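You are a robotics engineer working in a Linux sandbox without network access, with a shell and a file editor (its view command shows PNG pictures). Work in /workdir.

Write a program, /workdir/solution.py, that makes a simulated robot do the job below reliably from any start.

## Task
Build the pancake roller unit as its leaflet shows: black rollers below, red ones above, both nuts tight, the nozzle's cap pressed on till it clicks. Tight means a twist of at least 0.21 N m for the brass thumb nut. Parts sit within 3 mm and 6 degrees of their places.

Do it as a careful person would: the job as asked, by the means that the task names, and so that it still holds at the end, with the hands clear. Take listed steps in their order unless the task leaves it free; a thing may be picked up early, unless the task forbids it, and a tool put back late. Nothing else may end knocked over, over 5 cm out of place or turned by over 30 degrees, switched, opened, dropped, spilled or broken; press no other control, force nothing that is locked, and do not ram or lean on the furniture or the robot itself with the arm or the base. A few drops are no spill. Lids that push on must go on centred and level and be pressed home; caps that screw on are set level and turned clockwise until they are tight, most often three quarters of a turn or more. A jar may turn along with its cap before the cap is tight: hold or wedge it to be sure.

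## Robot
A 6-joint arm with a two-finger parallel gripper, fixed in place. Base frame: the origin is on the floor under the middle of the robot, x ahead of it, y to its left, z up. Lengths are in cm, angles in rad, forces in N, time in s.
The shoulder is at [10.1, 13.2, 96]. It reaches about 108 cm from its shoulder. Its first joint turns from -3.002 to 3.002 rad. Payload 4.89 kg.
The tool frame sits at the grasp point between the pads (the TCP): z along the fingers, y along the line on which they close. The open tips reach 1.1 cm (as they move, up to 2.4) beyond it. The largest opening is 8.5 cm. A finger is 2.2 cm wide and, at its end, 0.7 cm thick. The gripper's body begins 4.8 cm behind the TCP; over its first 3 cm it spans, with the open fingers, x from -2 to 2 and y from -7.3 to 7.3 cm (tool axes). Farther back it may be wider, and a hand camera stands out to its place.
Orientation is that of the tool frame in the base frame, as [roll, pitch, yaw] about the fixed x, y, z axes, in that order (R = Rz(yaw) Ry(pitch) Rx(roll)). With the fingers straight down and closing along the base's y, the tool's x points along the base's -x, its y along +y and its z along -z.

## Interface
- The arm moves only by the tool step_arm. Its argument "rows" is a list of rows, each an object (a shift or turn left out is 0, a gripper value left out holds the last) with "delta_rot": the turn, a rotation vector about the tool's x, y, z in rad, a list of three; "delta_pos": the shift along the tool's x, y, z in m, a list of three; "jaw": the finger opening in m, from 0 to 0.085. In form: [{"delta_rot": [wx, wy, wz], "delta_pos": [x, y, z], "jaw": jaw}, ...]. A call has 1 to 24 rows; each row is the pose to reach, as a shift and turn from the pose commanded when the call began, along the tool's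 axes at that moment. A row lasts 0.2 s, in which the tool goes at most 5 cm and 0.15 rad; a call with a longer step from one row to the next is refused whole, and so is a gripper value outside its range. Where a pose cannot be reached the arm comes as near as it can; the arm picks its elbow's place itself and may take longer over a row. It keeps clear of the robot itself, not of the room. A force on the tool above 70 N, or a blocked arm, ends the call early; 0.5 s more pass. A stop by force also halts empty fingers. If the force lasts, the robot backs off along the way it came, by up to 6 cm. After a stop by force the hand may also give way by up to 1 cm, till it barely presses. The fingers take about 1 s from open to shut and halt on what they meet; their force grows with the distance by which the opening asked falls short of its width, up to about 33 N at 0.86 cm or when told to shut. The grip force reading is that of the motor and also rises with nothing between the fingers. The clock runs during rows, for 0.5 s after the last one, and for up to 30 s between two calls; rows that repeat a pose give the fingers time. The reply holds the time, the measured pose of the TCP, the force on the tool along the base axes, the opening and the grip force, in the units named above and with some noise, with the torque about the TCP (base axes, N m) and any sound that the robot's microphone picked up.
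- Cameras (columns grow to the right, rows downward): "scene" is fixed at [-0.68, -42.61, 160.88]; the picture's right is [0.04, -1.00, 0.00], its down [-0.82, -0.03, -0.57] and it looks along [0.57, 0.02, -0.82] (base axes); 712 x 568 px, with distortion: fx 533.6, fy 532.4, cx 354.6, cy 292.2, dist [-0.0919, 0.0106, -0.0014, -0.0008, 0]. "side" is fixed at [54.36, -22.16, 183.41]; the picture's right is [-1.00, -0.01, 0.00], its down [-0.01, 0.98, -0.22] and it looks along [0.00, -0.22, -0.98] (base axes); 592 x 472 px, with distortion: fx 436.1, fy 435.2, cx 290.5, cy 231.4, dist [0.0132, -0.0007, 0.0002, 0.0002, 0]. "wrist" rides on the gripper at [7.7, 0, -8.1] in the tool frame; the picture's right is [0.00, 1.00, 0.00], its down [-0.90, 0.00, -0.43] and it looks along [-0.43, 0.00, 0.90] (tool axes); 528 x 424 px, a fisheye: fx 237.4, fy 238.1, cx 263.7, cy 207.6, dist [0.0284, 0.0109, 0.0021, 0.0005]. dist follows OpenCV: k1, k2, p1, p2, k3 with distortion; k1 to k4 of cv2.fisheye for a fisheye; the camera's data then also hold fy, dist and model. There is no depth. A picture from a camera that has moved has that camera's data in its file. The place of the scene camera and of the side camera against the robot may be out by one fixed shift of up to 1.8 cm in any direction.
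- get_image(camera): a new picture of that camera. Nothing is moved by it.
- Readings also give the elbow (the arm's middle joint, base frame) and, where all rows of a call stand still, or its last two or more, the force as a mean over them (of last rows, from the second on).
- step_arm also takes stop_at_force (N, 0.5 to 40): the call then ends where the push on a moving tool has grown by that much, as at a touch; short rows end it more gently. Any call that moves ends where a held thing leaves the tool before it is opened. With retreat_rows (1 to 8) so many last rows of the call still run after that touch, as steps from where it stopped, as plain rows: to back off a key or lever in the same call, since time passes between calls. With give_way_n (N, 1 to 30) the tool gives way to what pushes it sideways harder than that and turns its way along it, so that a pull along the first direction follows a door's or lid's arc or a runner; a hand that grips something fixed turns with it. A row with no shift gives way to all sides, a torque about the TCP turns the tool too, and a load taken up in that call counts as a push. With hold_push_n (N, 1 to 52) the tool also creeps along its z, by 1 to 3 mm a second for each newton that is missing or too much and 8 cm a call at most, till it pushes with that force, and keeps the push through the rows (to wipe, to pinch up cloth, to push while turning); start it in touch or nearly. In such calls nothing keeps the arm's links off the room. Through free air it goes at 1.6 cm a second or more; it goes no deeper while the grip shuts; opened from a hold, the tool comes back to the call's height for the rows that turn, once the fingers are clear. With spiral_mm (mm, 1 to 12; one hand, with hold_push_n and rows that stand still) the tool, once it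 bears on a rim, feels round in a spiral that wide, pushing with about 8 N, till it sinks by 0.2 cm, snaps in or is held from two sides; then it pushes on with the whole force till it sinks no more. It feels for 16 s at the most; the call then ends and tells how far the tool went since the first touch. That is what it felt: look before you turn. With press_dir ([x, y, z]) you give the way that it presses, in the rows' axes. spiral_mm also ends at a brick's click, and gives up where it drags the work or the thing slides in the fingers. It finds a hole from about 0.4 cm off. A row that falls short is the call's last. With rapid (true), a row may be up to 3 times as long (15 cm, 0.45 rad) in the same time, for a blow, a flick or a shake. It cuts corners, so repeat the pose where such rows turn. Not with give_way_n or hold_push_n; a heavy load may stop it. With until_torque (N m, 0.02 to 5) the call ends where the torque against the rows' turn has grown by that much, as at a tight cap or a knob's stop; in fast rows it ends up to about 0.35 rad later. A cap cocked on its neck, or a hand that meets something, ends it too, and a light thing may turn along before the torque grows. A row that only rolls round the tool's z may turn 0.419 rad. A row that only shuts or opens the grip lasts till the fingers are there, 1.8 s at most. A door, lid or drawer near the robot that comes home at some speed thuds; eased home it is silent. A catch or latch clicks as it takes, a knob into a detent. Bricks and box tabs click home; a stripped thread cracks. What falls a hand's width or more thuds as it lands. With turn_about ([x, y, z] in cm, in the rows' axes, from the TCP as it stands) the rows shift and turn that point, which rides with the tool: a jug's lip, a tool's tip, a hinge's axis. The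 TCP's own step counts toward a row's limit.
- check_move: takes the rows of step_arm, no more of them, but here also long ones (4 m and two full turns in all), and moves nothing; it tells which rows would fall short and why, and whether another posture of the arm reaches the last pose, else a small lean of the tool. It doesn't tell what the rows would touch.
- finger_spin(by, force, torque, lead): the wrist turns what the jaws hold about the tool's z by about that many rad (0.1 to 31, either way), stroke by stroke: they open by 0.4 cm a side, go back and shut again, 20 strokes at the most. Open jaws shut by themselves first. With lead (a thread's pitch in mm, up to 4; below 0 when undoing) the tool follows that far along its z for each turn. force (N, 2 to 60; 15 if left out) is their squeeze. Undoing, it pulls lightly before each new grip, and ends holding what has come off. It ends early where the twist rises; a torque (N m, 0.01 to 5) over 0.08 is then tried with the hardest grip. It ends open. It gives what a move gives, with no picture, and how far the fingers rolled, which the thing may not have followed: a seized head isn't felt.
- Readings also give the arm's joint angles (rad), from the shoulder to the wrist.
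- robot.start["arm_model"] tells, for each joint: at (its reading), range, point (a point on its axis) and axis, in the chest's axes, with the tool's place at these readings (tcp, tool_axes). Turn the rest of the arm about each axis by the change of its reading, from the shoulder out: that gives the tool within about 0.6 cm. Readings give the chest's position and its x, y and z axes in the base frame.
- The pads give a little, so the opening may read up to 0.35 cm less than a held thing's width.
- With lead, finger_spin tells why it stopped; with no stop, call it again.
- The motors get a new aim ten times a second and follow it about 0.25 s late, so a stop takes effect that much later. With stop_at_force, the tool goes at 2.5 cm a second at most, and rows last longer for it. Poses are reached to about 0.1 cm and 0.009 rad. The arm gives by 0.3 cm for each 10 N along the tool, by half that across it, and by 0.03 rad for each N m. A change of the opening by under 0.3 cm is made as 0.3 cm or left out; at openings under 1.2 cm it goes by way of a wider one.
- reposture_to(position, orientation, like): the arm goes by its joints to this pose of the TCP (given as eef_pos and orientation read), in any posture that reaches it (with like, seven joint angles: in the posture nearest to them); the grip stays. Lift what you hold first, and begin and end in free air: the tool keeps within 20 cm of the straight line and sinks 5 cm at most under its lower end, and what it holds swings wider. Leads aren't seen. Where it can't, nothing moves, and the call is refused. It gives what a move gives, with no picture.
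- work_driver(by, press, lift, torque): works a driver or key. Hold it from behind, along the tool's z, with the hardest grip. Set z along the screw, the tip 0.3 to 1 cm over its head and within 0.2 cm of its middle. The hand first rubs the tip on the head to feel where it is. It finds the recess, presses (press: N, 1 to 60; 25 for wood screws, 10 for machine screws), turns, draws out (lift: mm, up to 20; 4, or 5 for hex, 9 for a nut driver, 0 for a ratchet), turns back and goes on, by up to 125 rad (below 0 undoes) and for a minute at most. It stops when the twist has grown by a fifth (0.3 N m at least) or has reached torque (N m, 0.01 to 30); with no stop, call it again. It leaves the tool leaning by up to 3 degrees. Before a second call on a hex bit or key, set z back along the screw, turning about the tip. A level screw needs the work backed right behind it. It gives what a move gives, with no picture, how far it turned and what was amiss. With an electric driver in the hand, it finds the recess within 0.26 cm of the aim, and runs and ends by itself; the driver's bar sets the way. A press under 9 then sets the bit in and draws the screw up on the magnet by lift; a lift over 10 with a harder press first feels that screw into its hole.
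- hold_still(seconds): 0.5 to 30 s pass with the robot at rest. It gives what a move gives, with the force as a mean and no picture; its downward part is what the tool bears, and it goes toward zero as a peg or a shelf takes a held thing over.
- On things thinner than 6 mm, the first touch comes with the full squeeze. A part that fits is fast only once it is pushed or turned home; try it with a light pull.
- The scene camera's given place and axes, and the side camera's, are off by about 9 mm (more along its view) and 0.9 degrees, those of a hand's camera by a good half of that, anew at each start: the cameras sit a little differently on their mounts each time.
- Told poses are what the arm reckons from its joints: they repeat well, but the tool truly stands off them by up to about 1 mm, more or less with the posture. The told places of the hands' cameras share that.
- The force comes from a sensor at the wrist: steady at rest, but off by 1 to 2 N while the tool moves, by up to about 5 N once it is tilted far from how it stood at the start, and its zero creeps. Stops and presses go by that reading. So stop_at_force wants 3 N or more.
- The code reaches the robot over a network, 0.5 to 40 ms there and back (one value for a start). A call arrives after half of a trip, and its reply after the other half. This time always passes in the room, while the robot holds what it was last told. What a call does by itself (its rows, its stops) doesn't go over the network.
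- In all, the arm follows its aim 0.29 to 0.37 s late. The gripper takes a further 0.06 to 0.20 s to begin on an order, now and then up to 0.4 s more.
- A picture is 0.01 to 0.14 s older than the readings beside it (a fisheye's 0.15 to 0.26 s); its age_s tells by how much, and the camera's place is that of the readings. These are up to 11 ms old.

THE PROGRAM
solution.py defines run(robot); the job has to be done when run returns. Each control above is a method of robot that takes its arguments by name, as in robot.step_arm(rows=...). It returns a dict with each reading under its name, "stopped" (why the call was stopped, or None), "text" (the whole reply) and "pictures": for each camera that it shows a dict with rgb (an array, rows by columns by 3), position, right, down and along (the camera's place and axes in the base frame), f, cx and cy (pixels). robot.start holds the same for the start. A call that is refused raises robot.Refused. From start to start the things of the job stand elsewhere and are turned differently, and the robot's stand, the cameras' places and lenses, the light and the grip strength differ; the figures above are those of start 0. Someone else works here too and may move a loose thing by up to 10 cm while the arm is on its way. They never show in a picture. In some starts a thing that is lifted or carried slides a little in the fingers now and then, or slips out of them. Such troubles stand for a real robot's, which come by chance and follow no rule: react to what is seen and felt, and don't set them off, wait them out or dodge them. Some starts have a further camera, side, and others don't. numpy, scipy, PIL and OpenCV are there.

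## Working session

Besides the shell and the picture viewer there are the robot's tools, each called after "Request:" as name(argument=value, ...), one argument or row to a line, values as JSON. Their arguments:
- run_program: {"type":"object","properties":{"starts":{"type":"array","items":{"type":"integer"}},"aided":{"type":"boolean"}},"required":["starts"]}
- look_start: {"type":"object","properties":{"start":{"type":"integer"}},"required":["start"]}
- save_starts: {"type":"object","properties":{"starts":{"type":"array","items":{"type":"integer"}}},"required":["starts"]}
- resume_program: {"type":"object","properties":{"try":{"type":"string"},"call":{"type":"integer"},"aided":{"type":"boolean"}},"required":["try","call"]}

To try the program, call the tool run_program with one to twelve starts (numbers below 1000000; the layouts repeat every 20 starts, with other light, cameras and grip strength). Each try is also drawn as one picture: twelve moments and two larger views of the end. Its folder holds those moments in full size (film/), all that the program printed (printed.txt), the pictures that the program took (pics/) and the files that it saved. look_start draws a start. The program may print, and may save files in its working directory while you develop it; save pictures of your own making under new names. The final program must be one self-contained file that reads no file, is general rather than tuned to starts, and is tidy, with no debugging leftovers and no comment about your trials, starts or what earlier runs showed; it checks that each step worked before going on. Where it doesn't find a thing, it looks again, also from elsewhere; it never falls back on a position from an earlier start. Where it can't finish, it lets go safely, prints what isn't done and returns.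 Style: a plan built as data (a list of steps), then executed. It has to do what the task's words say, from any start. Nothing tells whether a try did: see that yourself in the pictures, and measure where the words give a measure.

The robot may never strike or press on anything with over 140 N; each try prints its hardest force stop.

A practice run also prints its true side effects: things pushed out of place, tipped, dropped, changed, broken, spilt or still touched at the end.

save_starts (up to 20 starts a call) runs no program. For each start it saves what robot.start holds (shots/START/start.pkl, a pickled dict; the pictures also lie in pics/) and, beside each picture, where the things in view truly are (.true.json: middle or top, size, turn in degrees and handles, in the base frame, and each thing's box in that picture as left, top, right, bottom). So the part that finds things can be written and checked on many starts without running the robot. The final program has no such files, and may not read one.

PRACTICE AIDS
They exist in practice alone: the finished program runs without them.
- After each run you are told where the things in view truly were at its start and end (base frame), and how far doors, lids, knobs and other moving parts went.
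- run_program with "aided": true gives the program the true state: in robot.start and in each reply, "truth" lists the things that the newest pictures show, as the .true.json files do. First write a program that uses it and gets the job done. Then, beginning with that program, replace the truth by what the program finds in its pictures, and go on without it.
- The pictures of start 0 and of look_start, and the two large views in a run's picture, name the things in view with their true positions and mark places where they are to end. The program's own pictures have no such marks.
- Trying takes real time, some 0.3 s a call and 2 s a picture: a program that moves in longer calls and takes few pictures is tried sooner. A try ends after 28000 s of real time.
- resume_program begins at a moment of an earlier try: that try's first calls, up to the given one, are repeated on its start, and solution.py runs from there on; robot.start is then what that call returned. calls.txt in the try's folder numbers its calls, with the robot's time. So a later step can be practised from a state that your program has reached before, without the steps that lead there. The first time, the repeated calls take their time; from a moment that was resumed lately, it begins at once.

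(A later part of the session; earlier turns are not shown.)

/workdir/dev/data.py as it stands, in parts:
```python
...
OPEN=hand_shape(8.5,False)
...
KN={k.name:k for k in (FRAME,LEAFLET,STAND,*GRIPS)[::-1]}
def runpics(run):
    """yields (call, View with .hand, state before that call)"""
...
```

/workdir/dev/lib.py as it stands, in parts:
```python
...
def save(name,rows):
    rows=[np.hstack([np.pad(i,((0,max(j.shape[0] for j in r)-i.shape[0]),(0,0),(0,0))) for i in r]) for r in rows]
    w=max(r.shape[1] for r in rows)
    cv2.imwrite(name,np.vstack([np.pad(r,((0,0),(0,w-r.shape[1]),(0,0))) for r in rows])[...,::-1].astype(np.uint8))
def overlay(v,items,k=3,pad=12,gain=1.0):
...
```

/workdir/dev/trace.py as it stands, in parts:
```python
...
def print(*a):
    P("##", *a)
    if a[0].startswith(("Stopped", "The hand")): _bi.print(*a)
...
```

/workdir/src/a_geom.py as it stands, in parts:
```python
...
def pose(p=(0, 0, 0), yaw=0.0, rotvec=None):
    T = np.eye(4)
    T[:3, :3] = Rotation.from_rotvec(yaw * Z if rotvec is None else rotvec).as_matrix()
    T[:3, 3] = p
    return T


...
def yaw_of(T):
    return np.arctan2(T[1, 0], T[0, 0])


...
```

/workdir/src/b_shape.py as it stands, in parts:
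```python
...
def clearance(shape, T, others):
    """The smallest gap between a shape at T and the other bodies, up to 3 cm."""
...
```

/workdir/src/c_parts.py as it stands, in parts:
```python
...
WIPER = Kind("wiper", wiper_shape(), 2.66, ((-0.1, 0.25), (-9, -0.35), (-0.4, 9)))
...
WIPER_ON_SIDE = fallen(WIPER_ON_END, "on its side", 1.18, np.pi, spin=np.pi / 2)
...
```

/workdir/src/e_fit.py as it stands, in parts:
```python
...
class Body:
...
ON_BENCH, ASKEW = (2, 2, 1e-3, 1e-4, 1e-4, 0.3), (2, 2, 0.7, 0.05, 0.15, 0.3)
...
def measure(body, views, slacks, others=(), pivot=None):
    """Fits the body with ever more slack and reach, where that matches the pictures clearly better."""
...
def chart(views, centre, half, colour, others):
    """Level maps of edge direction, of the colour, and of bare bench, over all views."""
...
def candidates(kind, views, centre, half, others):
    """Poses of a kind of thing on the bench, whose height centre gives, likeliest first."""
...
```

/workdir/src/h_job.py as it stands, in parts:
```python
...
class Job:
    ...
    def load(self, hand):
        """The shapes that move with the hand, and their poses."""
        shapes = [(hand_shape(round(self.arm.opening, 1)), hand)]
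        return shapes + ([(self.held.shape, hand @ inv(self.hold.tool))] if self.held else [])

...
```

View /tmp/a.png

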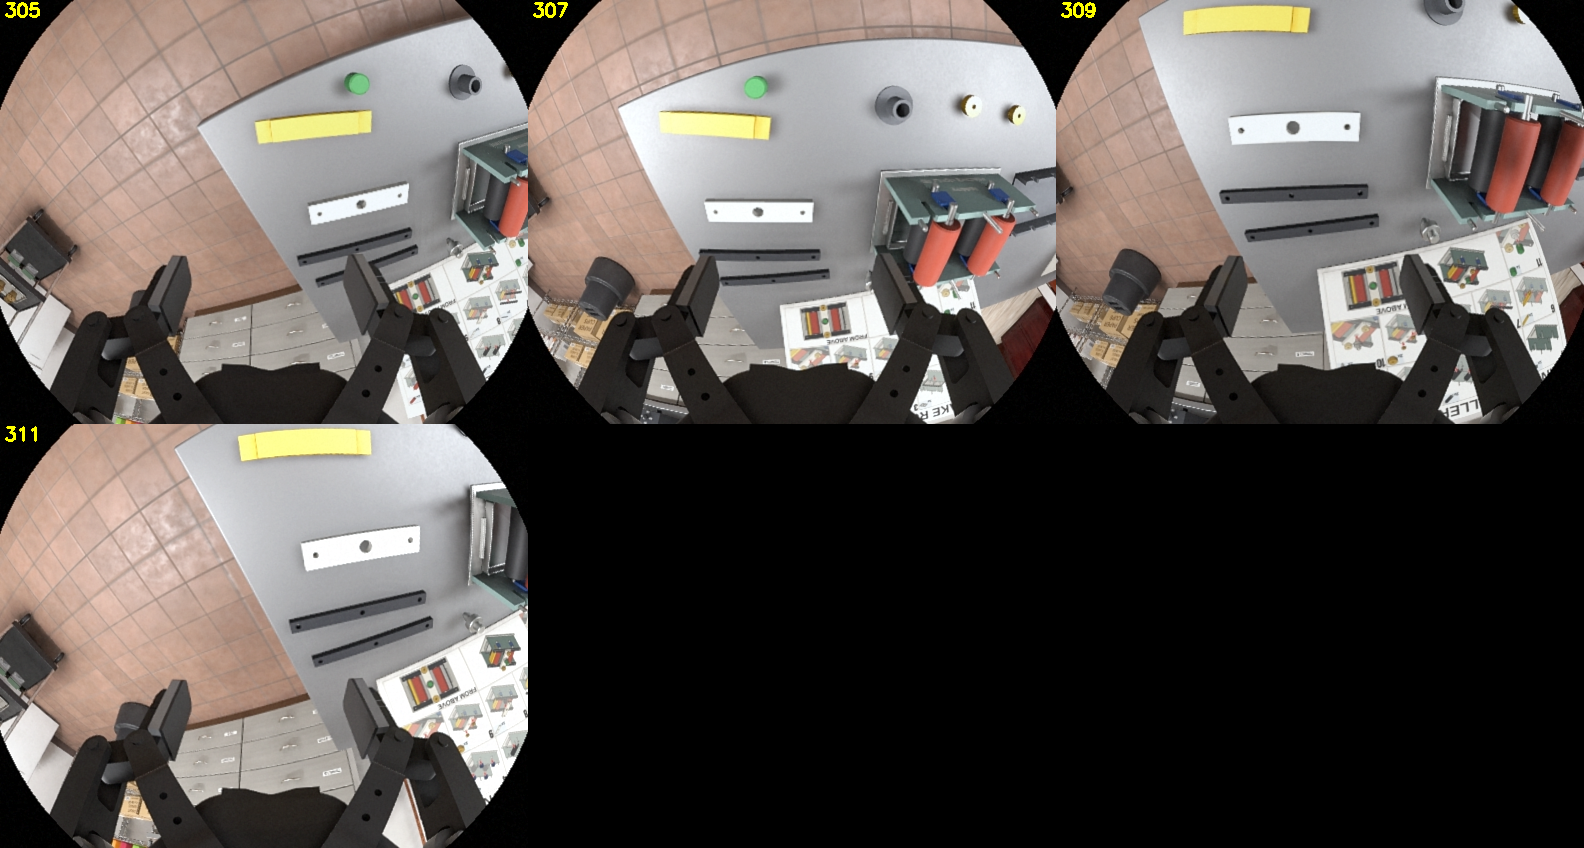

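```bash
cd /workdir && cat src/b_shape.py src/d_view.py; cat dev/lib.py
```

```text
# ------------------------------------------------------------------ shapes

class Shape:
    """Convex solids that hide and collide, and the edges that a picture shows."""

    def __init__(self, spacing=0.4):
        self.spacing = spacing
        self.solids = []
        self.hull = np.zeros((0, 3))
        self.cones = []
        self.edges = np.zeros((0, 4, 3))

    def _edge(self, points, tangent, normal_a, normal_b):
        rows = np.stack(np.broadcast_arrays(points, tangent, normal_a, normal_b), 1)
        self.edges = np.concatenate([self.edges, rows])

    def line(self, a, b, normal_a, normal_b):
        a, b = np.array(a, float), np.array(b, float)
        count = max(1, int(norm(b - a) / self.spacing))
        steps = (np.arange(count)[:, None] + 1.0) / (count + 1)
        self._edge(a + steps * (b - a), unit(b - a), normal_a, normal_b)
        return self

    def outline(self, polygon, axes, low, high):
        """Edges of an anticlockwise polygon in axes[:2], drawn out along axes[2]."""
        u, v, w = axes
        points = np.array(polygon, float) @ np.array([u, v])
        sides = unit(np.roll(points, -1, 0) - points)
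        normals = np.cross(sides, np.cross(u, v))
        for i, a in enumerate(points):
            b = points[(i + 1) % len(points)]
            self.line(a + low * w, b + low * w, normals[i], -w)
            self.line(a + high * w, b + high * w, normals[i], w)
            if sides[i] @ sides[i - 1] < 0.87:
                self.line(a + low * w, a + high * w, normals[i], normals[i - 1])
        return self

    def prism(self, polygon, axes, low, high, edges=True):
        u, v, w = axes
        points = np.array(polygon, float) @ np.array([u, v])
        normals = np.cross(unit(np.roll(points, -1, 0) - points), np.cross(u, v))
        self.solids.append((np.vstack([normals, w, -w]),
                            np.r_[(normals * points).sum(1), high, -low]))
        ends = [points + low * w, points + high * w]
        for a, b in [ends] + [(end, np.roll(end, 1, 0)) for end in ends]:
            count = int(min(norm(b - a).max(), 24)) + 2
            self.hull = np.vstack([self.hull, *np.linspace(a, b, count)])
        self.hull = np.vstack([self.hull, np.mean(ends, (0, 1))])
        return self.outline(polygon, axes, low, high) if edges else self

    def box(self, xs, ys, zs, edges=True):
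        polygon = [(xs[0], ys[0]), (xs[1], ys[0]), (xs[1], ys[1]), (xs[0], ys[1])]
        return self.prism(polygon, (X, Y, Z), *zs, edges=edges)

    def circle(self, centre, radius, axis=Z, faces=((0, 1), (0, 1))):
        """The edge between two faces, whose normals are given outwards and along the axis."""
        count = max(12, int(2 * np.pi * radius / self.spacing))
        angles = 2 * np.pi * (np.arange(count)[:, None] + 0.5) / count
        out = np.cos(angles) * Y + np.sin(angles) * np.cross(axis, Y)
        self._edge(np.array(centre) + radius * out, np.cross(axis, out), *(a * out + b * axis for a, b in faces))
        return self

    def lathe(self, profile, centre=(0, 0, 0), axis=Z):
        """A round solid whose profile, as (radius, height), is given from the bottom up."""
        centre, side = np.array(centre, float), np.cross(axis, Y)
        points = np.array([(0, profile[0][1]), *profile, (0, profile[-1][1])], float)
        normals = unit(np.diff(points, axis=0))[:, ::-1] * [1, -1]
        angles = np.arange(12) * np.pi / 6
        for i, (radius, height) in enumerate(profile):
            self.circle(centre + height * axis, radius, axis, normals[i:i + 2])
        for (below, low), (above, high) in zip(profile, profile[1:]):
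            if high > low:
                ring = min(below, above) * np.c_[np.cos(angles), np.sin(angles)] + [centre @ Y, centre @ side]
                self.prism(ring, (Y, side, axis), low, high, False)
            if high > low + 0.45:
                self.cones.append((centre + low * axis, centre + high * axis, below, above))
        return self

    def moved(self, T):
        shape, R = Shape(self.spacing), T[:3, :3]
        shape.solids = [(normals @ R.T, offsets + normals @ R.T @ T[:3, 3]) for normals, offsets in self.solids]
        shape.hull = apply(T, self.hull)
        shape.cones = [(apply(T, start), apply(T, end), *radii) for start, end, *radii in self.cones]
        shape.edges = self.edges @ R.T + np.outer([1, 0, 0, 0], T[:3, 3])
        return shape

    def samples(self, eye):
        """Edge points that face the eye, their directions, and their outward sides."""
        points, tangents, a, b = self.edges.transpose(1, 0, 2)
        sight = unit(eye - points)
        face_a, face_b = (a * sight).sum(1), (b * sight).sum(1)
        keep = np.maximum(face_a, face_b) > 0.05
        rim = np.minimum(face_a, face_b) < 0.05
        found = [(points[keep], tangents[keep], ((a + b) * rim[:, None])[keep])]
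        for start, end, below, above in self.cones:
            axis, length = unit(end - start), norm(end - start)
            level = (eye - start) @ axis
            across = eye - start - level * axis
            near = (below + (above - below) * level / length) / (norm(across) + 1e-9)
            if abs(near) > 0.77:
                continue
            count = max(2, int(length / self.spacing))
            steps = (np.arange(count)[:, None] + 1.0) / (count + 1)
            for sign in (-1, 1):
                out = near * unit(across) + sign * np.sqrt(1 - near ** 2) * np.cross(axis, unit(across))
                a, b = start + below * out, end + above * out
                found.append((a + steps * (b - a), np.tile(unit(b - a), (count, 1)), np.tile(out, (count, 1))))
        return [np.concatenate(column) for column in zip(*found)]

    def hides(self, eye, points, margin):
        """Which points lie behind the solids, grown by margin, as seen from the eye."""
        def behind(normals, offsets):
            slope = (points - eye) @ normals.T
            room = offsets + margin - normals @ eye
            reach = room / np.where(np.abs(slope) < 1e-9, 1e-9, slope)
            enter = np.where(slope < 0, reach, 0).max(1)
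            leave = np.where(slope >= 0, reach, 1).min(1)
            return enter < np.minimum(leave, 1)

        boxed = behind(*self.bounds)
        return np.any([behind(*solid) for solid in self.solids], 0) if boxed.any() else boxed

    @cached_property
    def bounds(self):
        return np.vstack([np.eye(3), -np.eye(3)]), np.r_[self.hull.max(0), -self.hull.min(0)] + 0.1

    def distance(self, points):
        """About how far each point lies outside the solids."""
        gaps = [(points @ normals.T - offsets).max(1) for normals, offsets in self.solids]
        return np.min(gaps, 0)


def clearance(shape, T, others):
    """The smallest gap between a shape at T and the other bodies, up to 3 cm."""
    gaps = [3.0]
    for other in others:
        between = inv(T) @ other.pose
        for solid, points in ((shape, apply(between, other.shape.hull)),
                              (other.shape, apply(inv(between), shape.hull))):
            near = ((points > solid.hull.min(0) - 3) & (points < solid.hull.max(0) + 3)).all(1)
            gaps.append(solid.distance(points[near]).min(initial=3))
    return min(gaps)

# ---------------------------------------------------------------- pictures

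class View:
    """A picture with its lens, its told pose and the correction of its mount."""

    def __init__(self, picture, mount=None):
        self.rgb = np.asarray(picture["rgb"])[..., :3].astype(np.float32)
        axes = np.array([picture["right"], picture["down"], picture["along"]], float).T
        self.told = pose(picture["position"], rotvec=rotvec_of(axes))
        self.mount = np.eye(4) if mount is None else mount
        self.focal = np.array([picture["f"], picture.get("fy", picture["f"])])
        self.centre = np.array([picture["cx"], picture["cy"]])
        self.dist = np.array(picture.get("dist", np.zeros(5)), float)
        self.fisheye = picture.get("model") == "fisheye"
        self.size = np.array(self.rgb.shape[1::-1])
        self.blockers = []

    @cached_property
    def tints(self):
        """Log red/green, log blue/green and log lightness against the picture's grey."""
        logs = np.log(self.rgb + 8)
        tints = np.dstack([logs[..., 0] - logs[..., 1], logs[..., 2] - logs[..., 1], logs.mean(-1)])
        middling = tints[(self.rgb.min(-1) > 60) & (self.rgb.max(-1) < 225)][::7]
        grey = np.zeros(3)
        for radius in (0.2, 0.12, 0.08):
            near = middling[norm(middling[:, :2] - grey[:2]) < radius]
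            grey = np.median(near, 0) if len(near) else np.r_[grey[:2], tints[..., 2].mean()]
        return (tints - grey).astype(np.float32)

    def likeness(self, colour):
        """For each pixel, how well it fits the ranges of a colour, from 0 to 1."""
        low, high = np.float32(colour).T
        beyond = np.maximum(low - self.tints, self.tints - high) / np.float32([0.05, 0.05, 0.15])
        return np.clip(1 - beyond.max(-1), 0, 1)

    @property
    def pose(self):
        return self.told @ self.mount

    @property
    def eye(self):
        return self.pose[:3, 3]

    def project(self, points):
        x, y, z = np.moveaxis((points - self.eye) @ self.pose[:3, :3], -1, 0)
        if self.fisheye:
            r = np.hypot(x, y) + 1e-9
            angle = np.arctan2(r, z)
            scale = angle * np.polyval(np.r_[self.dist[3::-1], 1], angle ** 2) / r
            flat = x * scale, y * scale
        else:
            z = np.maximum(z, 1e-3)
            x, y = np.clip(x / z, -1.3, 1.3), np.clip(y / z, -1.3, 1.3)
            k1, k2, p1, p2, k3 = self.dist
            r2 = x * x + y * y
            scale = np.polyval([k3, k2, k1, 1], r2)
            flat = (x * scale + 2 * p1 * x * y + p2 * (r2 + 2 * x * x),
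                    y * scale + 2 * p2 * x * y + p1 * (r2 + 2 * y * y))
        return np.stack(flat, -1) * self.focal + self.centre

    def shows(self, points, border=4):
        """Which points lie inside the picture."""
        pixels = self.project(points)
        inside = ((pixels > border) & (pixels < self.size - 1 - border)).all(-1)
        if self.fisheye:
            inside &= norm(pixels - self.centre) < 0.5 * self.size[0] - border
        return inside

    def sees(self, points, others=()):
        """Which points lie inside the picture and are hidden by nothing known."""
        seen = self.shows(points)
        for shape, T, margin in self.blockers + list(others):
            back = inv(T)
            seen[seen] = ~shape.hides(apply(back, self.eye), apply(back, points[seen]), margin)
        return seen

    def sample(self, pixels, image=None):
        pixels = pixels.astype(np.float32)
        return cv2.remap(self.rgb if image is None else image, pixels[..., 0], pixels[..., 1],
                         cv2.INTER_LINEAR, borderMode=cv2.BORDER_REPLICATE)


# ------------------------------------------------------------ edge fitting

STEP = 0.5


class Edges:
    """Contrast along the normals of a shape's edges in one view."""

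    def __init__(self, view, shape, T, reach, others=()):
        points, tangents, outward = shape.samples(apply(inv(T), view.eye))
        points, tangents, outward = apply(T, points), tangents @ T[:3, :3].T, outward @ T[:3, :3].T
        seen = view.sees(points, [(shape, T, -0.03), *others])
        self.view, self.points, self.count = view, points[seen], int(seen.sum())
        self.offsets = np.arange(-reach - STEP, reach + 1.5 * STEP, STEP)
        if not self.count:
            return
        pixels = view.project(self.points)
        slopes = np.stack([(view.project(self.points + 0.01 * e) - pixels) / 0.01 for e in (X, Y, Z)], -1)
        along = unit(np.einsum("nij,nj->ni", slopes, tangents[seen]))
        normal = np.c_[along[:, 1], -along[:, 0]]
        self.gain = np.einsum("ni,nij->nj", normal, slopes)
        side = np.sign((self.gain * outward[seen]).sum(1))
        self.rim = side != 0
        side[~self.rim] = 1
        normal, self.gain = normal * side[:, None], self.gain * side[:, None]
        steps = np.arange(-reach - 2 * STEP, reach + 2.5 * STEP, STEP)
        lines = pixels[:, None] + steps[:, None] * normal[:, None]
        self.colours = sum(view.sample(lines + k * along[:, None]) for k in (-1, 0, 1)) / 3
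        level = np.sqrt(self.colours + 20) * 20
        self.contrast = norm(level[:, 2:] - level[:, :-2]) / np.sqrt(3)

    def peaks(self, spread):
        """The offset of the likeliest edge on each normal, and how much it counts."""
        c, rows = self.contrast, np.arange(self.count)
        crest = (c[:, 1:-1] >= c[:, :-2]) & (c[:, 1:-1] > c[:, 2:])
        worth = crest * np.sqrt(c[:, 1:-1]) * np.exp(-0.5 * (self.offsets[1:-1] / spread) ** 2)
        i = worth.argmax(1) + 1
        left, top, right = c[rows, i - 1], c[rows, i], c[rows, i + 1]
        fine = 0.5 * (left - right) / np.minimum(left - 2 * top + right, -1e-6)
        weight = np.clip((top - 2.5) / 6, 0, 1) * (worth.max(1) > 0)
        return self.offsets[i] + STEP * np.clip(fine, -1, 1), weight

    def by_body(self, T):
        """Pixels per shift and turn of the body, along its own axes."""
        R = T[:3, :3]
        return np.hstack([self.gain @ R, np.cross(self.points - T[:3, 3], self.gain) @ R])

    def by_mount(self):
        return -self.by_body(self.view.pose)


def nudge(T, twist):
    return T @ pose(twist[:3], rotvec=twist[3:])

import glob,pickle,json,os
src=''.join(open(f).read() for f in sorted(glob.glob('/workdir/src/[a-z]_*.py')))
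exec(compile(src,'solution','exec'))
def ortho(v,T,xr,yr,res,axes=(X,Y),img=None):
    xs=np.arange(xr[0],xr[1],res)+res/2; ys=np.arange(yr[1],yr[0],-res)-res/2
    A,B=np.meshgrid(xs,ys); P=apply(T,A[...,None]*axes[0]+B[...,None]*axes[1])
    uv=v.project(P).astype(np.float32)
    return np.clip(cv2.remap(v.rgb if img is None else img,uv[...,0],uv[...,1],cv2.INTER_CUBIC),0,255).astype(np.uint8)
def grid(im,xr,yr,res,step=1.0):
    im=im.copy()
    for x in np.arange(np.ceil(xr[0]/step)*step,xr[1],step):
        for y in np.arange(np.ceil(yr[0]/step)*step,yr[1],step):
            cv2.circle(im,(int((x-xr[0])/res),int((yr[1]-y)/res)),1,(255,0,255),-1)
        cv2.putText(im,f'{x:g}',(int((x-xr[0])/res)-6,10),0,0.35,(255,255,0))
    for y in np.arange(np.ceil(yr[0]/step)*step,yr[1],step): cv2.putText(im,f'{y:g}',(0,int((yr[1]-y)/res)+4),0,0.35,(255,255,0))
    return im
def save(name,rows):
    rows=[np.hstack([np.pad(i,((0,max(j.shape[0] for j in r)-i.shape[0]),(0,0),(0,0))) for i in r]) for r in rows]
    w=max(r.shape[1] for r in rows)
    cv2.imwrite(name,np.vstack([np.pad(r,((0,0),(0,w-r.shape[1]),(0,0))) for r in rows])[...,::-1].astype(np.uint8))
def overlay(v,items,k=3,pad=12,gain=1.0):
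    pts=[]
    for shape,T in items:
        e=Edges(v,shape,T,2,[(s,t,0.0) for s,t in items if s is not shape or t is not T])
        if e.count: pts.append(v.project(e.points))
    if not pts: return np.zeros((10,10,3),np.uint8)
    pts=np.vstack(pts); lo=np.maximum(pts.min(0)-pad,0).astype(int); hi=np.minimum(pts.max(0)+pad,v.size).astype(int)
    im=np.clip(gain*cv2.resize(v.rgb[lo[1]:hi[1],lo[0]:hi[0]],None,fx=k,fy=k,interpolation=cv2.INTER_CUBIC),0,255).astype(np.uint8)
    for p in pts: cv2.circle(im,tuple((((p-lo+.5)*k-.5)*16).astype(int)),16,(255,0,255),-1,cv2.LINE_AA,4)
    return im
def gfit(build,x0,obs,sig,M,free_mount=True,sched=(6,4,3,2,1.5,1.2,1,1),verbose=True):
    """build(x)-> dict name:(shape,T); obs: list (name,view). dims+poses by finite differences"""
    x=np.array(x0,float); sig=np.array(sig,float)
    for spread in sched:
        B=build(x); Bs=[]
        for j in range(len(x)):
            d=x.copy(); d[j]+=1e-6; Bs.append(build(d))
        J=[];r=[];w=[];per=[]
        for name,v in obs:
            sh,T=B[name][:2]
            if len(B[name])>2: T=v.hand@T
            e=Edges(v,sh,T,max(2,2*spread))
            if not e.count: continue
            m,ww=e.peaks(spread)
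            eye=apply(inv(T),v.eye); P0=apply(T,sh.samples(eye)[0])
            idx=np.array([np.argmin(norm(P0-p)) for p in e.points])
            cols=[]
            for b in Bs:
                T1=b[name][1] if len(b[name])==2 else v.hand@b[name][1]
                P1=apply(T1,b[name][0].samples(apply(inv(T1),v.eye))[0])
                cols.append(((P1[idx]-P0[idx])*e.gain).sum(1)/1e-6 if len(P1)==len(P0) else np.zeros(e.count))
            J.append(np.c_[np.array(cols).T,e.by_mount()*free_mount]); r.append(m); w.append(ww)
            per.append((name,round(float(np.median(np.abs(m[ww>.5]))),2) if (ww>.5).any() else None))
        J=np.vstack(J);r=np.concatenate(r);w=np.concatenate(w); d=np.zeros(J.shape[1])
        for _ in range(6):
            W=w/(1+((r-J@d)/(0.4*spread))**2)**2
            pr=1/np.r_[sig,[.5]*3,[.02]*3]**2
            d=np.linalg.solve(J.T@(W[:,None]*J)+np.diag(pr),J.T@(W*r))
        x+=d[:-6]; M[:]=nudge(M,d[-6:])
    if verbose: print(per); print('mount',M[:3,3].round(3),rotvec_of(M).round(4))
    return x
```

```bash
cd /workdir/dev && cat > t5.py <<'E'
from data import *
def bodies(L): return [Body(KN[e[0]].shape,e[1],KN[e[0]]) for e in L if e[0] in KN]
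R=[(c,v,s) for c,v,s in runpics('023_start31') if 303<=c<=312][::-1]; V=[v for c,v,s in R]; s=R[0][2]
for v in V: v.blockers=[(OPEN,v.hand,.1)]
others=[b for b in bodies(s['fixed']+s['built']+s['loose']) if b.kind is not WIPER]
k=WIPER_ON_SIDE
print(k.shape.hull.min(0),k.shape.hull.max(0),k.period,k.radius)
for b in islice(candidates(k,V,np.r_[32.9,-53.7,s['bench']],25,others),4):
    print(b.pose[:3,3],np.degrees(yaw_of(b.pose)),b.merit,end=' -> ')
    print(measure(b,V,[ON_BENCH],others),b.pose[:3,3],np.degrees(yaw_of(b.pose)))
    if 'first' not in globals(): first=b
save('/tmp/a.png',[[overlay(v,[(first.shape,first.pose)],4) for v in V[:2]],[overlay(v,[(first.shape,first.pose)],4) for v in V[2:]]])
E
python3 t5.py
```

```text
[-6.85 -1.33  0.  ] [6.85 1.33 1.18] 3.141592653589793 6.977922326882121
[ 51.15       -64.45        73.98206402] 38.91891891891892 0.6040226221084595 -> 0.32546882073987193 [ 51.15770184 -64.17587491  73.98205193] 34.92726602410182
[ 52.9        -49.95        73.98206402] 126.4864864864865 0.3895743787288666 -> 0.2215094877227413 [ 52.87655774 -49.85017277  73.98205602] 128.5896896978092
[ 43.9        -59.45        73.98206402] 34.054054054054056 0.3845953047275543 -> 0.2734429178946611 [ 43.84095422 -59.29721845  73.98204397] 33.81746342062166
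[ 43.15       -59.95        73.98206402] 34.054054054054056 0.3787553906440735 -> 0.2826408857049808 [ 43.28279829 -59.67260133  73.98204423] 33.872549749956214
```

View /tmp/a.png

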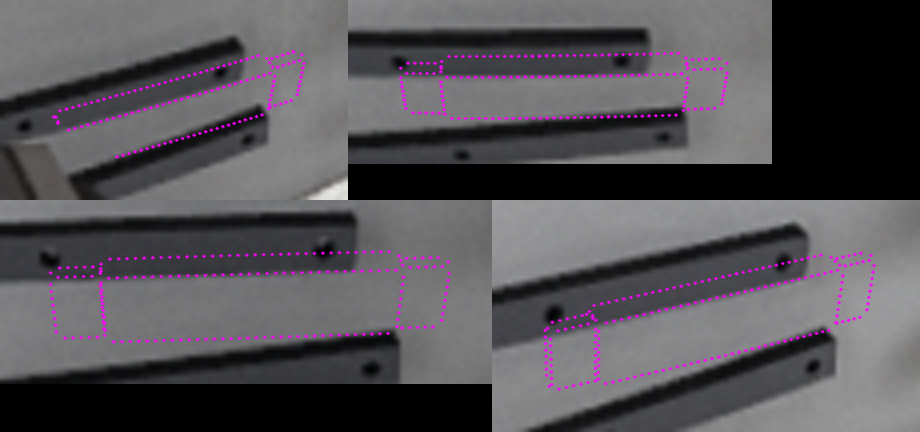

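```bash
cd /workdir/dev && cat >> t5.py <<'E'
b=Body(k.shape,pose((29.1,-50.4,s['bench']),np.radians(-153+90)),k)
for o in others:
    c=clearance(b.shape,b.pose,[o])
    if c<3: print(o.kind.name,o.pose[:3,3],c)
print(measure(b,V,[ON_BENCH],others),b.pose[:3,3],np.degrees(yaw_of(b.pose)))
b=Body(k.shape,pose((29.1,-50.4,s['bench']),np.radians(-153)),k)
print(measure(b,V,[ON_BENCH],others),b.pose[:3,3],np.degrees(yaw_of(b.pose)))
m=chart(V,np.r_[32.9,-53.7,s['bench']+1.18],25,k.colour,others)
save('/tmp/a.png',[[cv2.resize(np.dstack([np.clip(255*abs(m[...,i]),0,255)]*3),None,fx=2,fy=2) for i in range(4)],[overlay(v,[(b.shape,b.pose)],3) for v in V]])
E
python3 t5.py
```

```text
[-6.85 -1.33  0.  ] [6.85 1.33 1.18] 3.141592653589793 6.977922326882121
[ 51.15       -64.45        73.98206402] 38.91891891891892 0.6040226221084595 -> 0.32546882073987193 [ 51.15770184 -64.17587491  73.98205193] 34.92726602410182
[ 52.9        -49.95        73.98206402] 126.4864864864865 0.3895743787288666 -> 0.2215094877227413 [ 52.87655774 -49.85017277  73.98205602] 128.5896896978092
[ 43.9        -59.45        73.98206402] 34.054054054054056 0.3845953047275543 -> 0.2734429178946611 [ 43.84095422 -59.29721845  73.98204397] 33.81746342062166
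[ 43.15       -59.95        73.98206402] 34.054054054054056 0.3787553906440735 -> 0.2826408857049808 [ 43.28279829 -59.67260133  73.98204423] 33.872549749956214
cap [ 32.85643162 -46.70568867  73.98206996] 2.4348244994662664
0.025878772869121398 [ 29.17747053 -50.65708492  73.98206419] -63.234056521060495
0.879792929763342 [ 29.0906809  -50.47264399  73.98205937] -153.2163128125453
```

View /tmp/a.png

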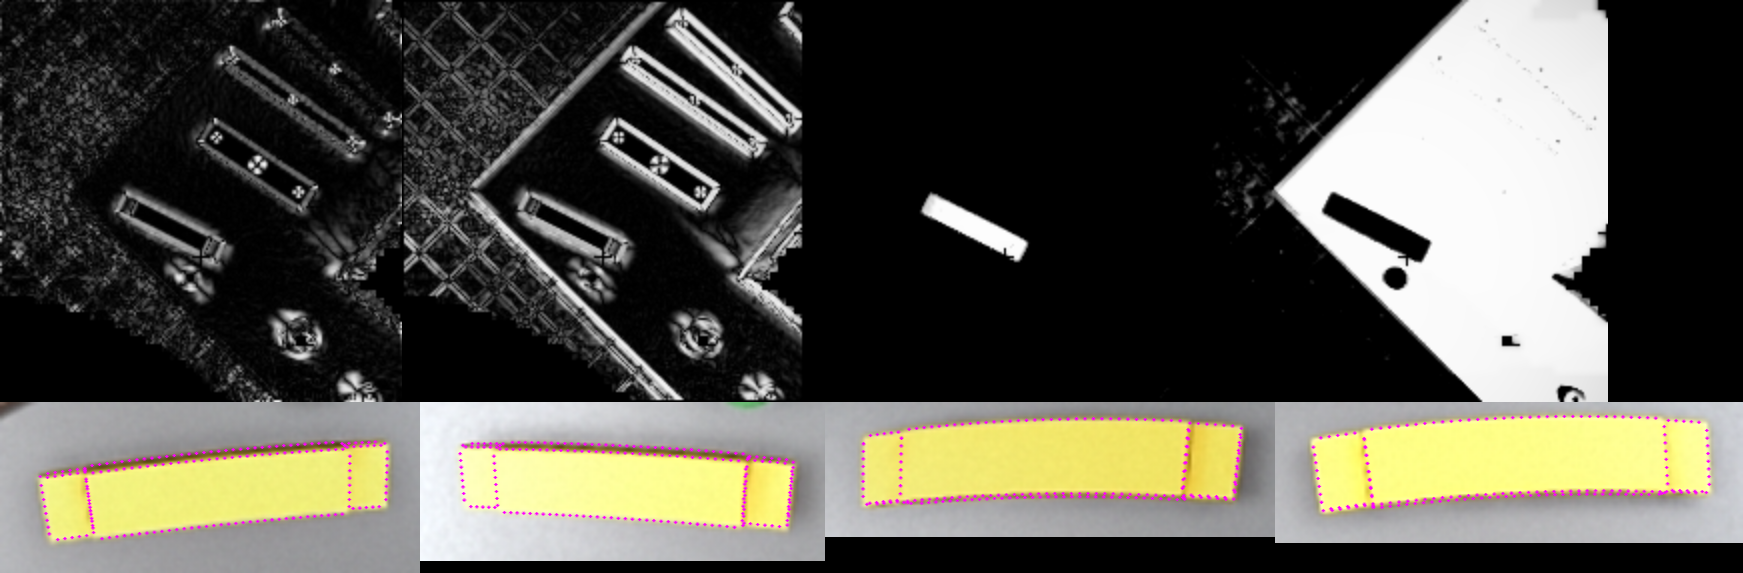

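```bash
cd /workdir && cat > dev/errs2.py <<'E'
import sys,pickle,glob,numpy as np
from scipy.spatial.transform import Rotation as R
np.set_printoptions(suppress=True,precision=2,linewidth=200)
for d in sorted(glob.glob(f'runs/{sys.argv[1]}*')):
    f=open(d+'/errs.pkl','rb');L=[]
    while True:
        try:L.append(pickle.load(f))
        except EOFError:break
    L=[e for e in L if e['ok'] and e['rest']]
    D=np.array([np.r_[e['pose'][:3,3]-e['aim'][:3,3], R.from_matrix(e['pose'][:3,:3]@e['aim'][:3,:3].T).as_rotvec()*1000] for e in L])
    print(d)
    k=int(sys.argv[2]) if len(sys.argv)>2 else 20
    for i in range(0,len(D),k): print(' ',L[i]['n'],D[i:i+k].mean(0),D[i:i+k].std(0))
E
python3 dev/errs2.py 023; head -50 runs/022_start21/log.txt | cut -c1-200; tail -5 runs/022_start21/calls.txt
```

```text
runs/023_start31
  146 [-0.02  0.02 -0.05 -1.95  0.21  1.  ] [0.03 0.03 0.03 1.97 2.57 2.22]
  188 [-0.01  0.01 -0.01 -0.13 -0.07  0.9 ] [0.03 0.03 0.03 1.82 1.52 2.07]
  227 [-0.02  0.02 -0.01 -0.6  -0.29 -1.36] [0.03 0.03 0.04 0.85 1.19 1.42]
  266 [-0.02  0.01  0.01 -0.49  0.74  1.25] [0.03 0.03 0.03 2.51 1.91 2.54]
  302 [-0.02  0.05 -0.01 -0.8   0.04 -0.02] [0.03 0.02 0.03 2.13 2.3  2.63]
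  343 [-0.04  0.07 -0.05 -0.51 -0.36  0.11] [0.04 0.02 0.03 2.33 2.82 2.41]
  384 [-0.08  0.07 -0.07  0.3  -1.51  0.48] [0.03 0.03 0.03 2.27 1.88 2.57]
  425 [-0.13  0.08 -0.1  -1.03 -0.29 -0.89] [0.04 0.06 0.04 2.43 1.99 3.01]
  466 [-0.12  0.1  -0.12  0.41 -0.69 -1.54] [0.04 0.04 0.06 2.26 2.54 2.66]
  508 [-0.15  0.12 -0.15  0.86 -2.01 -1.81] [0.05 0.05 0.07 2.17 2.57 3.15]
  sight_frame t=0 #0 [ 59.51 -43.76  80.  ]
   ! 2 step_arm None None [9.68, -40.59, 100.7] 8.51 
      truth 4 [('roller frame', [53.8, -41.0, 80.6], -134.0), ('crumb pan', [65.9, -10.6, 74.9], -132.0)]
      truth 6 [('roller frame', [53.8, -41.0, 80.6], -134.0), ('crumb pan', [65.9, -10.6, 74.9], -132.0)]
      truth 8 [('roller frame', [53.8, -41.0, 80.6], -134.0), ('crumb pan', [65.9, -10.6, 74.9], -132.0)]
      truth 10 [('roller frame', [53.8, -41.0, 80.6], -134.0), ('crumb pan', [65.9, -10.6, 74.9], -132.0)]
      truth 12 [('roller frame', [53.8, -41.0, 80.6], -134.0), ('crumb pan', [65.9, -10.6, 74.9], -132.0)]
      truth 14 [('roller frame', [53.8, -41.0, 80.6], -134.0), ('crumb pan', [65.9, -10.6, 74.9], -132.0)]
      truth 16 [('roller frame', [53.8, -41.0, 80.6], -134.0), ('crumb pan', [65.9, -10.6, 74.9], -132.0)]
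      truth 18 [('roller frame', [53.8, -41.0, 80.6], -134.0), ('crumb pan', [65.9, -10.6, 74.9], -132.0)]
      truth 20 [('roller frame', [53.8, -41.0, 80.6], -134.0), ('crumb pan', [65.9, -10.6, 74.9], -132.0)]
    find leaflet [(0, 2.85, [72.7, -57.0])]
      truth 22 [('roller frame', [53.8, -41.0, 80.6], -134.0), ('crumb pan', [65.9, -10.6, 74.9], -132.0)]
      truth 24 [('roller frame', [53.8, -41.0, 80.6], -134.0), ('crumb pan', [65.9, -10.6, 74.9], -132.0)]
      truth 26 [('roller frame', [53.8, -41.0, 80.6], -134.0), ('crumb pan', [65.9, -10.6, 74.9], -132.0)]
      truth 28 [('roller frame', [53.8, -41.0, 80.6], -134.0), ('crumb pan', [65.9, -10.6, 74.9], -132.0)]
      truth 30 [('roller frame', [53.8, -41.0, 80.6], -134.0), ('crumb pan', [65.9, -10.6, 74.9], -132.0)]
      truth 32 [('roller frame', [53.8, -41.0, 80.6], -134.0), ('crumb pan', [65.9, -10.6, 74.9], -132.0)]
      truth 34 [('roller frame', [53.8, -41.0, 80.6], -134.0), ('crumb pan', [65.9, -10.6, 74.9], -132.0)]
      truth 36 [('roller frame', [53.8, -41.0, 80.6], -134.0), ('crumb pan', [65.9, -10.6, 74.9], -132.0)]
      truth 38 [('roller frame', [53.8, -41.0, 80.6], -134.0), ('crumb pan', [65.9, -10.6, 74.9], -132.0)]
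  lower t=88 #41 left=2.01 F=[0.1, -0.1, 0.7] stop=True
      truth 42 [('roller frame', [53.8, -41.0, 80.6], -134.0), ('crumb pan', [65.9, -10.6, 74.9], -132.0)]
  feel_height t=88 #42 bench=74.01
  calibrate t=88 #42 [0.27 0.04 0.38] [-5.83 -1.36  2.77] frame [ 53.82 -40.97  74.01] -134.0
    find leaflet [(0, 3.03, [72.5, -56.9])]
    find red roller [(0, 2.77, [74.0, -35.4])]
    find black roller [(0, 2.39, [87.3, -22.6])]
    find spacer [(0, 2.64, [32.7, -44.2])]
    find wiper [(0, 3.38, [30.0, -52.7])]
    find cap [(0, 3.49, [68.3, -52.5])]
    find thumb nut [(0, 3.49, [49.1, -27.6])]
    find bridge [(0, 3.4, [36.2, -58.0])]
    find crumb pan [(0, 2.53, [65.8, -10.6])]
    find keeper bar [(0, 3.38, [43.9, -71.4])]
    find stand [(0, 2.51, [38.5, -36.4])]
    find nozzle [(0, 2.52, [17.9, -56.7])]
STEP 0 crumb pan #42 t=88 cpu=78
  plan_hold t=88 #42 crumb pan [ 65.8  -10.65] pitch=0.00 off=1.3 open=2.6 on=True
      truth 46 [('roller frame', [53.8, -41.0, 80.6], -134.0), ('crumb pan', [65.9, -10.6, 74.9], -132.0)]
    fit take crumb pan #46 n=1 sup=0.69 d=[-0.08 -0.13  0.  ] r=[ 0.  -0.  -0.1]
  lower t=128 #47 left=-0.00 F=[0.4, 0.0, 0.1] stop=False
      truth 48 [('roller frame', [53.8, -41.0, 80.6], -134.0), ('crumb pan', [65.9, -10.6, 74.9], -132.0)]
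  set_jaw t=131 #49 open=0.59 g=29.3
      truth 50 [('roller frame', [53.8, -41.0, 80.6], -134.0), ('crumb pan', [65.8, -10.7, 74.9], -132.0)]
    fit sight_held crumb pan #50 n=1 sup=0.71 d=[-0.03 -0.    0.  ] r=[-0.  0. -0.]
  lower t=139 #53 left=-0.02 F=[0.2, -0.3, -1.4] stop=False
      truth 54 [('roller frame', [53.8, -41.0, 80.6], -134.0), ('crumb pan', [53.8, -41.1, 88.7], -134.0)]
      truth 55 [('roller frame', [53.8, -41.0, 80.6], -134.0), ('crumb pan', [53.8, -41.1, 88.7], -134.0)]
    fit sight_held crumb pan #55 n=1 sup=0.67 d=[-0.06 -0.01 -0.  ] r=[-0.  0. -0.]
65 156.4 s step_arm
66 157.9 s step_arm
67 157.9 s get_image
68 159.5 s step_arm
69 160.9 s step_arm
```

```bash
cd /workdir && for r in runs/01[4-9]* runs/02[0-2]*; do echo "$r: $(awk '/^STEP 0/{f=1} /^STEP 1/{f=0} f' $r/log.txt | grep -E 'lower|feel_in|inspect|##' | sed -E 's/ +lower t=[0-9]+ #[0-9]+ left=([-0-9.]+) F=[^s]*stop=(.).*/\1\2/; s/ +fit inspect crumb pan #[0-9]+ n=1//; s/ +feel_in.*/FEEL/' | head -14 | tr '\n' ' ' | cut -c1-330)"; done; sed -n 50,80p runs/022_start21/log.txt | cut -c1-200
```

```text
runs/014_start1: 
runs/014_start2: 
runs/014_start3: 
runs/014_start4: 
runs/015_start1: 
runs/016_start4: 
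runs/017_start15: -0.08F 12.26T ##FEEL 11.63T ##FEEL 11.70T ##FEEL 11.58T ##FEEL ## crumb pan: it does not go in 1.44T ##   set_down t=206 #76 [ 69.37 -15.19  74.01] ## crumb pan: it was not where it had been seen -0.14F 
runs/017_start19: 0.04F ## crumb pan: it slipped out of the fingers -0.06F 0.13F     fit inspect crumb pan n=1 sup=0.61 d=[-0.08  0.04 -0.  ] r=[0.1 0.2 0.3] 
runs/017_start2: -0.02F 0.48T ##FEEL     fit inspect crumb pan n=1 sup=0.52 d=[-0.07 -0.06 -0.  ] r=[ 0.1  0.2 -0.2] 
runs/017_start3: 0.04F 0.13F     fit inspect crumb pan n=1 sup=0.55 d=[-0.17 -0.   -0.01] r=[-0.2 -0.2  0.1] 
runs/017_start6: -0.00F 0.11F     fit inspect crumb pan n=1 sup=0.64 d=[-0.13  0.13  0.  ] r=[0.1 0.4 0. ] 
runs/017_start9: -0.00F 0.08F     fit inspect crumb pan n=1 sup=0.60 d=[-0.09 -0.   -0.  ] r=[ 0.9 -0.1 -0.7] 
runs/018_start20: 0.05F 0.02F 0.16F  sup=0.73 d=[-0.02  0.08 -0.  ] r=[-0.  -0.  -0.1] 
runs/018_start25: -0.03F -0.01F 0.11F  sup=0.75 d=[-0.03 -0.01 -0.  ] r=[-0.  -0.   0.2] 
runs/019_start21: -0.03F ## crumb pan: DROP -0.07F 0.07F 0.41T 0.49T FEEL  sup=0.50 d=[-0.22  0.18 -0.09] r=[-0.2  0.2  0.2] ## crumb pan: it is off the middle of its seat -0.06F ## crumb pan: the fingers did not close on it as planned  sup=0.57 d=[ 0.19 -0.17 -0.11] r=[ 0.1 -0.4  0.4] ## crumb pan: it was not found ## crumb pan: it was not found
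runs/019_start27: 0.05F ## crumb pan: DROP 0.03F 0.01F 0.08F  sup=0.56 d=[ 0.03 -0.06 -0.  ] r=[-0.  -0.  -0.5] 
runs/019_start28: -0.06F ## crumb pan: DROP ## crumb pan: it was not where it had been seen -0.11F -0.03F 0.13F  sup=0.67 d=[-0.04 -0.19 -0.  ] r=[-0.  -0.  -0.6] 
runs/019_start30: -0.00F ## crumb pan: DROP -0.01F -0.03F 0.13F  sup=0.76 d=[-0.02 -0.04 -0.  ] r=[ 0.  -0.   0.2] 
runs/020_start21: ## crumb pan: it was not where it had been seen -0.08F ## crumb pan: DROP -0.01F 0.05F 0.42T  sup=0.47 d=[-0.15  0.32  0.  ] r=[0.1 0.  0.5] ## crumb pan: it sits badly 0.15F ## crumb pan: it slipped out of the fingers 0.49T ## crumb pan: the fingers met something on the way down 0.47T ## crumb pan: the fingers met something on 
runs/020_start31: -0.05F ## crumb pan: DROP 0.01F -0.01F 0.10F  sup=0.61 d=[-0.02  0.04 -0.  ] r=[-0.  -0.  -0.2] 
runs/020_start32: 0.02F ## crumb pan: DROP 0.03F ## crumb pan: it slipped out of the fingers -0.02F -0.00F 0.12T  sup=0.67 d=[-0.04 -0.02 -0.  ] r=[-0.  -0.   0.4] 
runs/020_start33: 0.08F ## crumb pan: DROP 0.02F 0.04F 0.08F  sup=0.76 d=[-0.08  0.02 -0.  ] r=[-0.  -0.  -0.1] 
runs/021_start21: 
runs/022_start21: -0.00F -0.02F -0.01F 0.00F 0.03F 0.11F  sup=0.58 d=[-0.1   0.15 -0.16] r=[-0.2  0.2  0.1] ## crumb pan: it sits badly 
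    fit sight_held crumb pan #55 n=1 sup=0.67 d=[-0.06 -0.01 -0.  ] r=[-0.  0. -0.]
    fit track_frame - #55 n=1 sup=0.75 d=[ 0.03  0.05 -0.  ] r=[ 0. -0.  0.]
  lower t=145 #57 left=-0.01 F=[0.2, 0.1, -1.2] stop=False
      truth 58 [('roller frame', [53.8, -41.0, 80.6], -134.0), ('crumb pan', [53.7, -41.1, 83.8], -134.0)]
  lower t=149 #59 left=0.00 F=[0.5, 0.2, -1.8] stop=False
      truth 60 [('roller frame', [53.8, -41.0, 80.6], -134.0), ('crumb pan', [53.7, -41.1, 79.8], -134.0)]
  lower t=152 #61 left=0.03 F=[0.5, 0.2, -2.0] stop=False
      truth 62 [('roller frame', [53.8, -41.0, 80.6], -134.0), ('crumb pan', [53.8, -41.1, 77.3], -134.0)]
  lower t=154 #63 left=0.11 F=[0.5, 0.1, 0.3] stop=False
      truth 64 [('roller frame', [53.8, -41.0, 80.6], -134.0), ('crumb pan', [53.7, -41.1, 75.9], -134.0)]
  set_jaw t=156 #65 open=1.41 g=0.1
      truth 67 [('roller frame', [53.8, -41.0, 80.6], -134.0), ('crumb pan', [53.7, -41.1, 75.9], -134.0)]
    fit track_frame - #67 n=1 sup=0.70 d=[-0.01 -0.   -0.01] r=[ 0. -0. -0.]
    fit inspect crumb pan #67 n=1 sup=0.58 d=[-0.1   0.15 -0.16] r=[-0.2  0.2  0.1]
## crumb pan: it sits badlyawk: fatal: cannot open file `runs/014_start1/log.txt' for reading: No such file or directory
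awk: fatal: cannot open file `runs/014_start2/log.txt' for reading: No such file or directory
awk: fatal: cannot open file `runs/014_start3/log.txt' for reading: No such file or directory
awk: fatal: cannot open file `runs/014_start4/log.txt' for reading: No such file or directory
```

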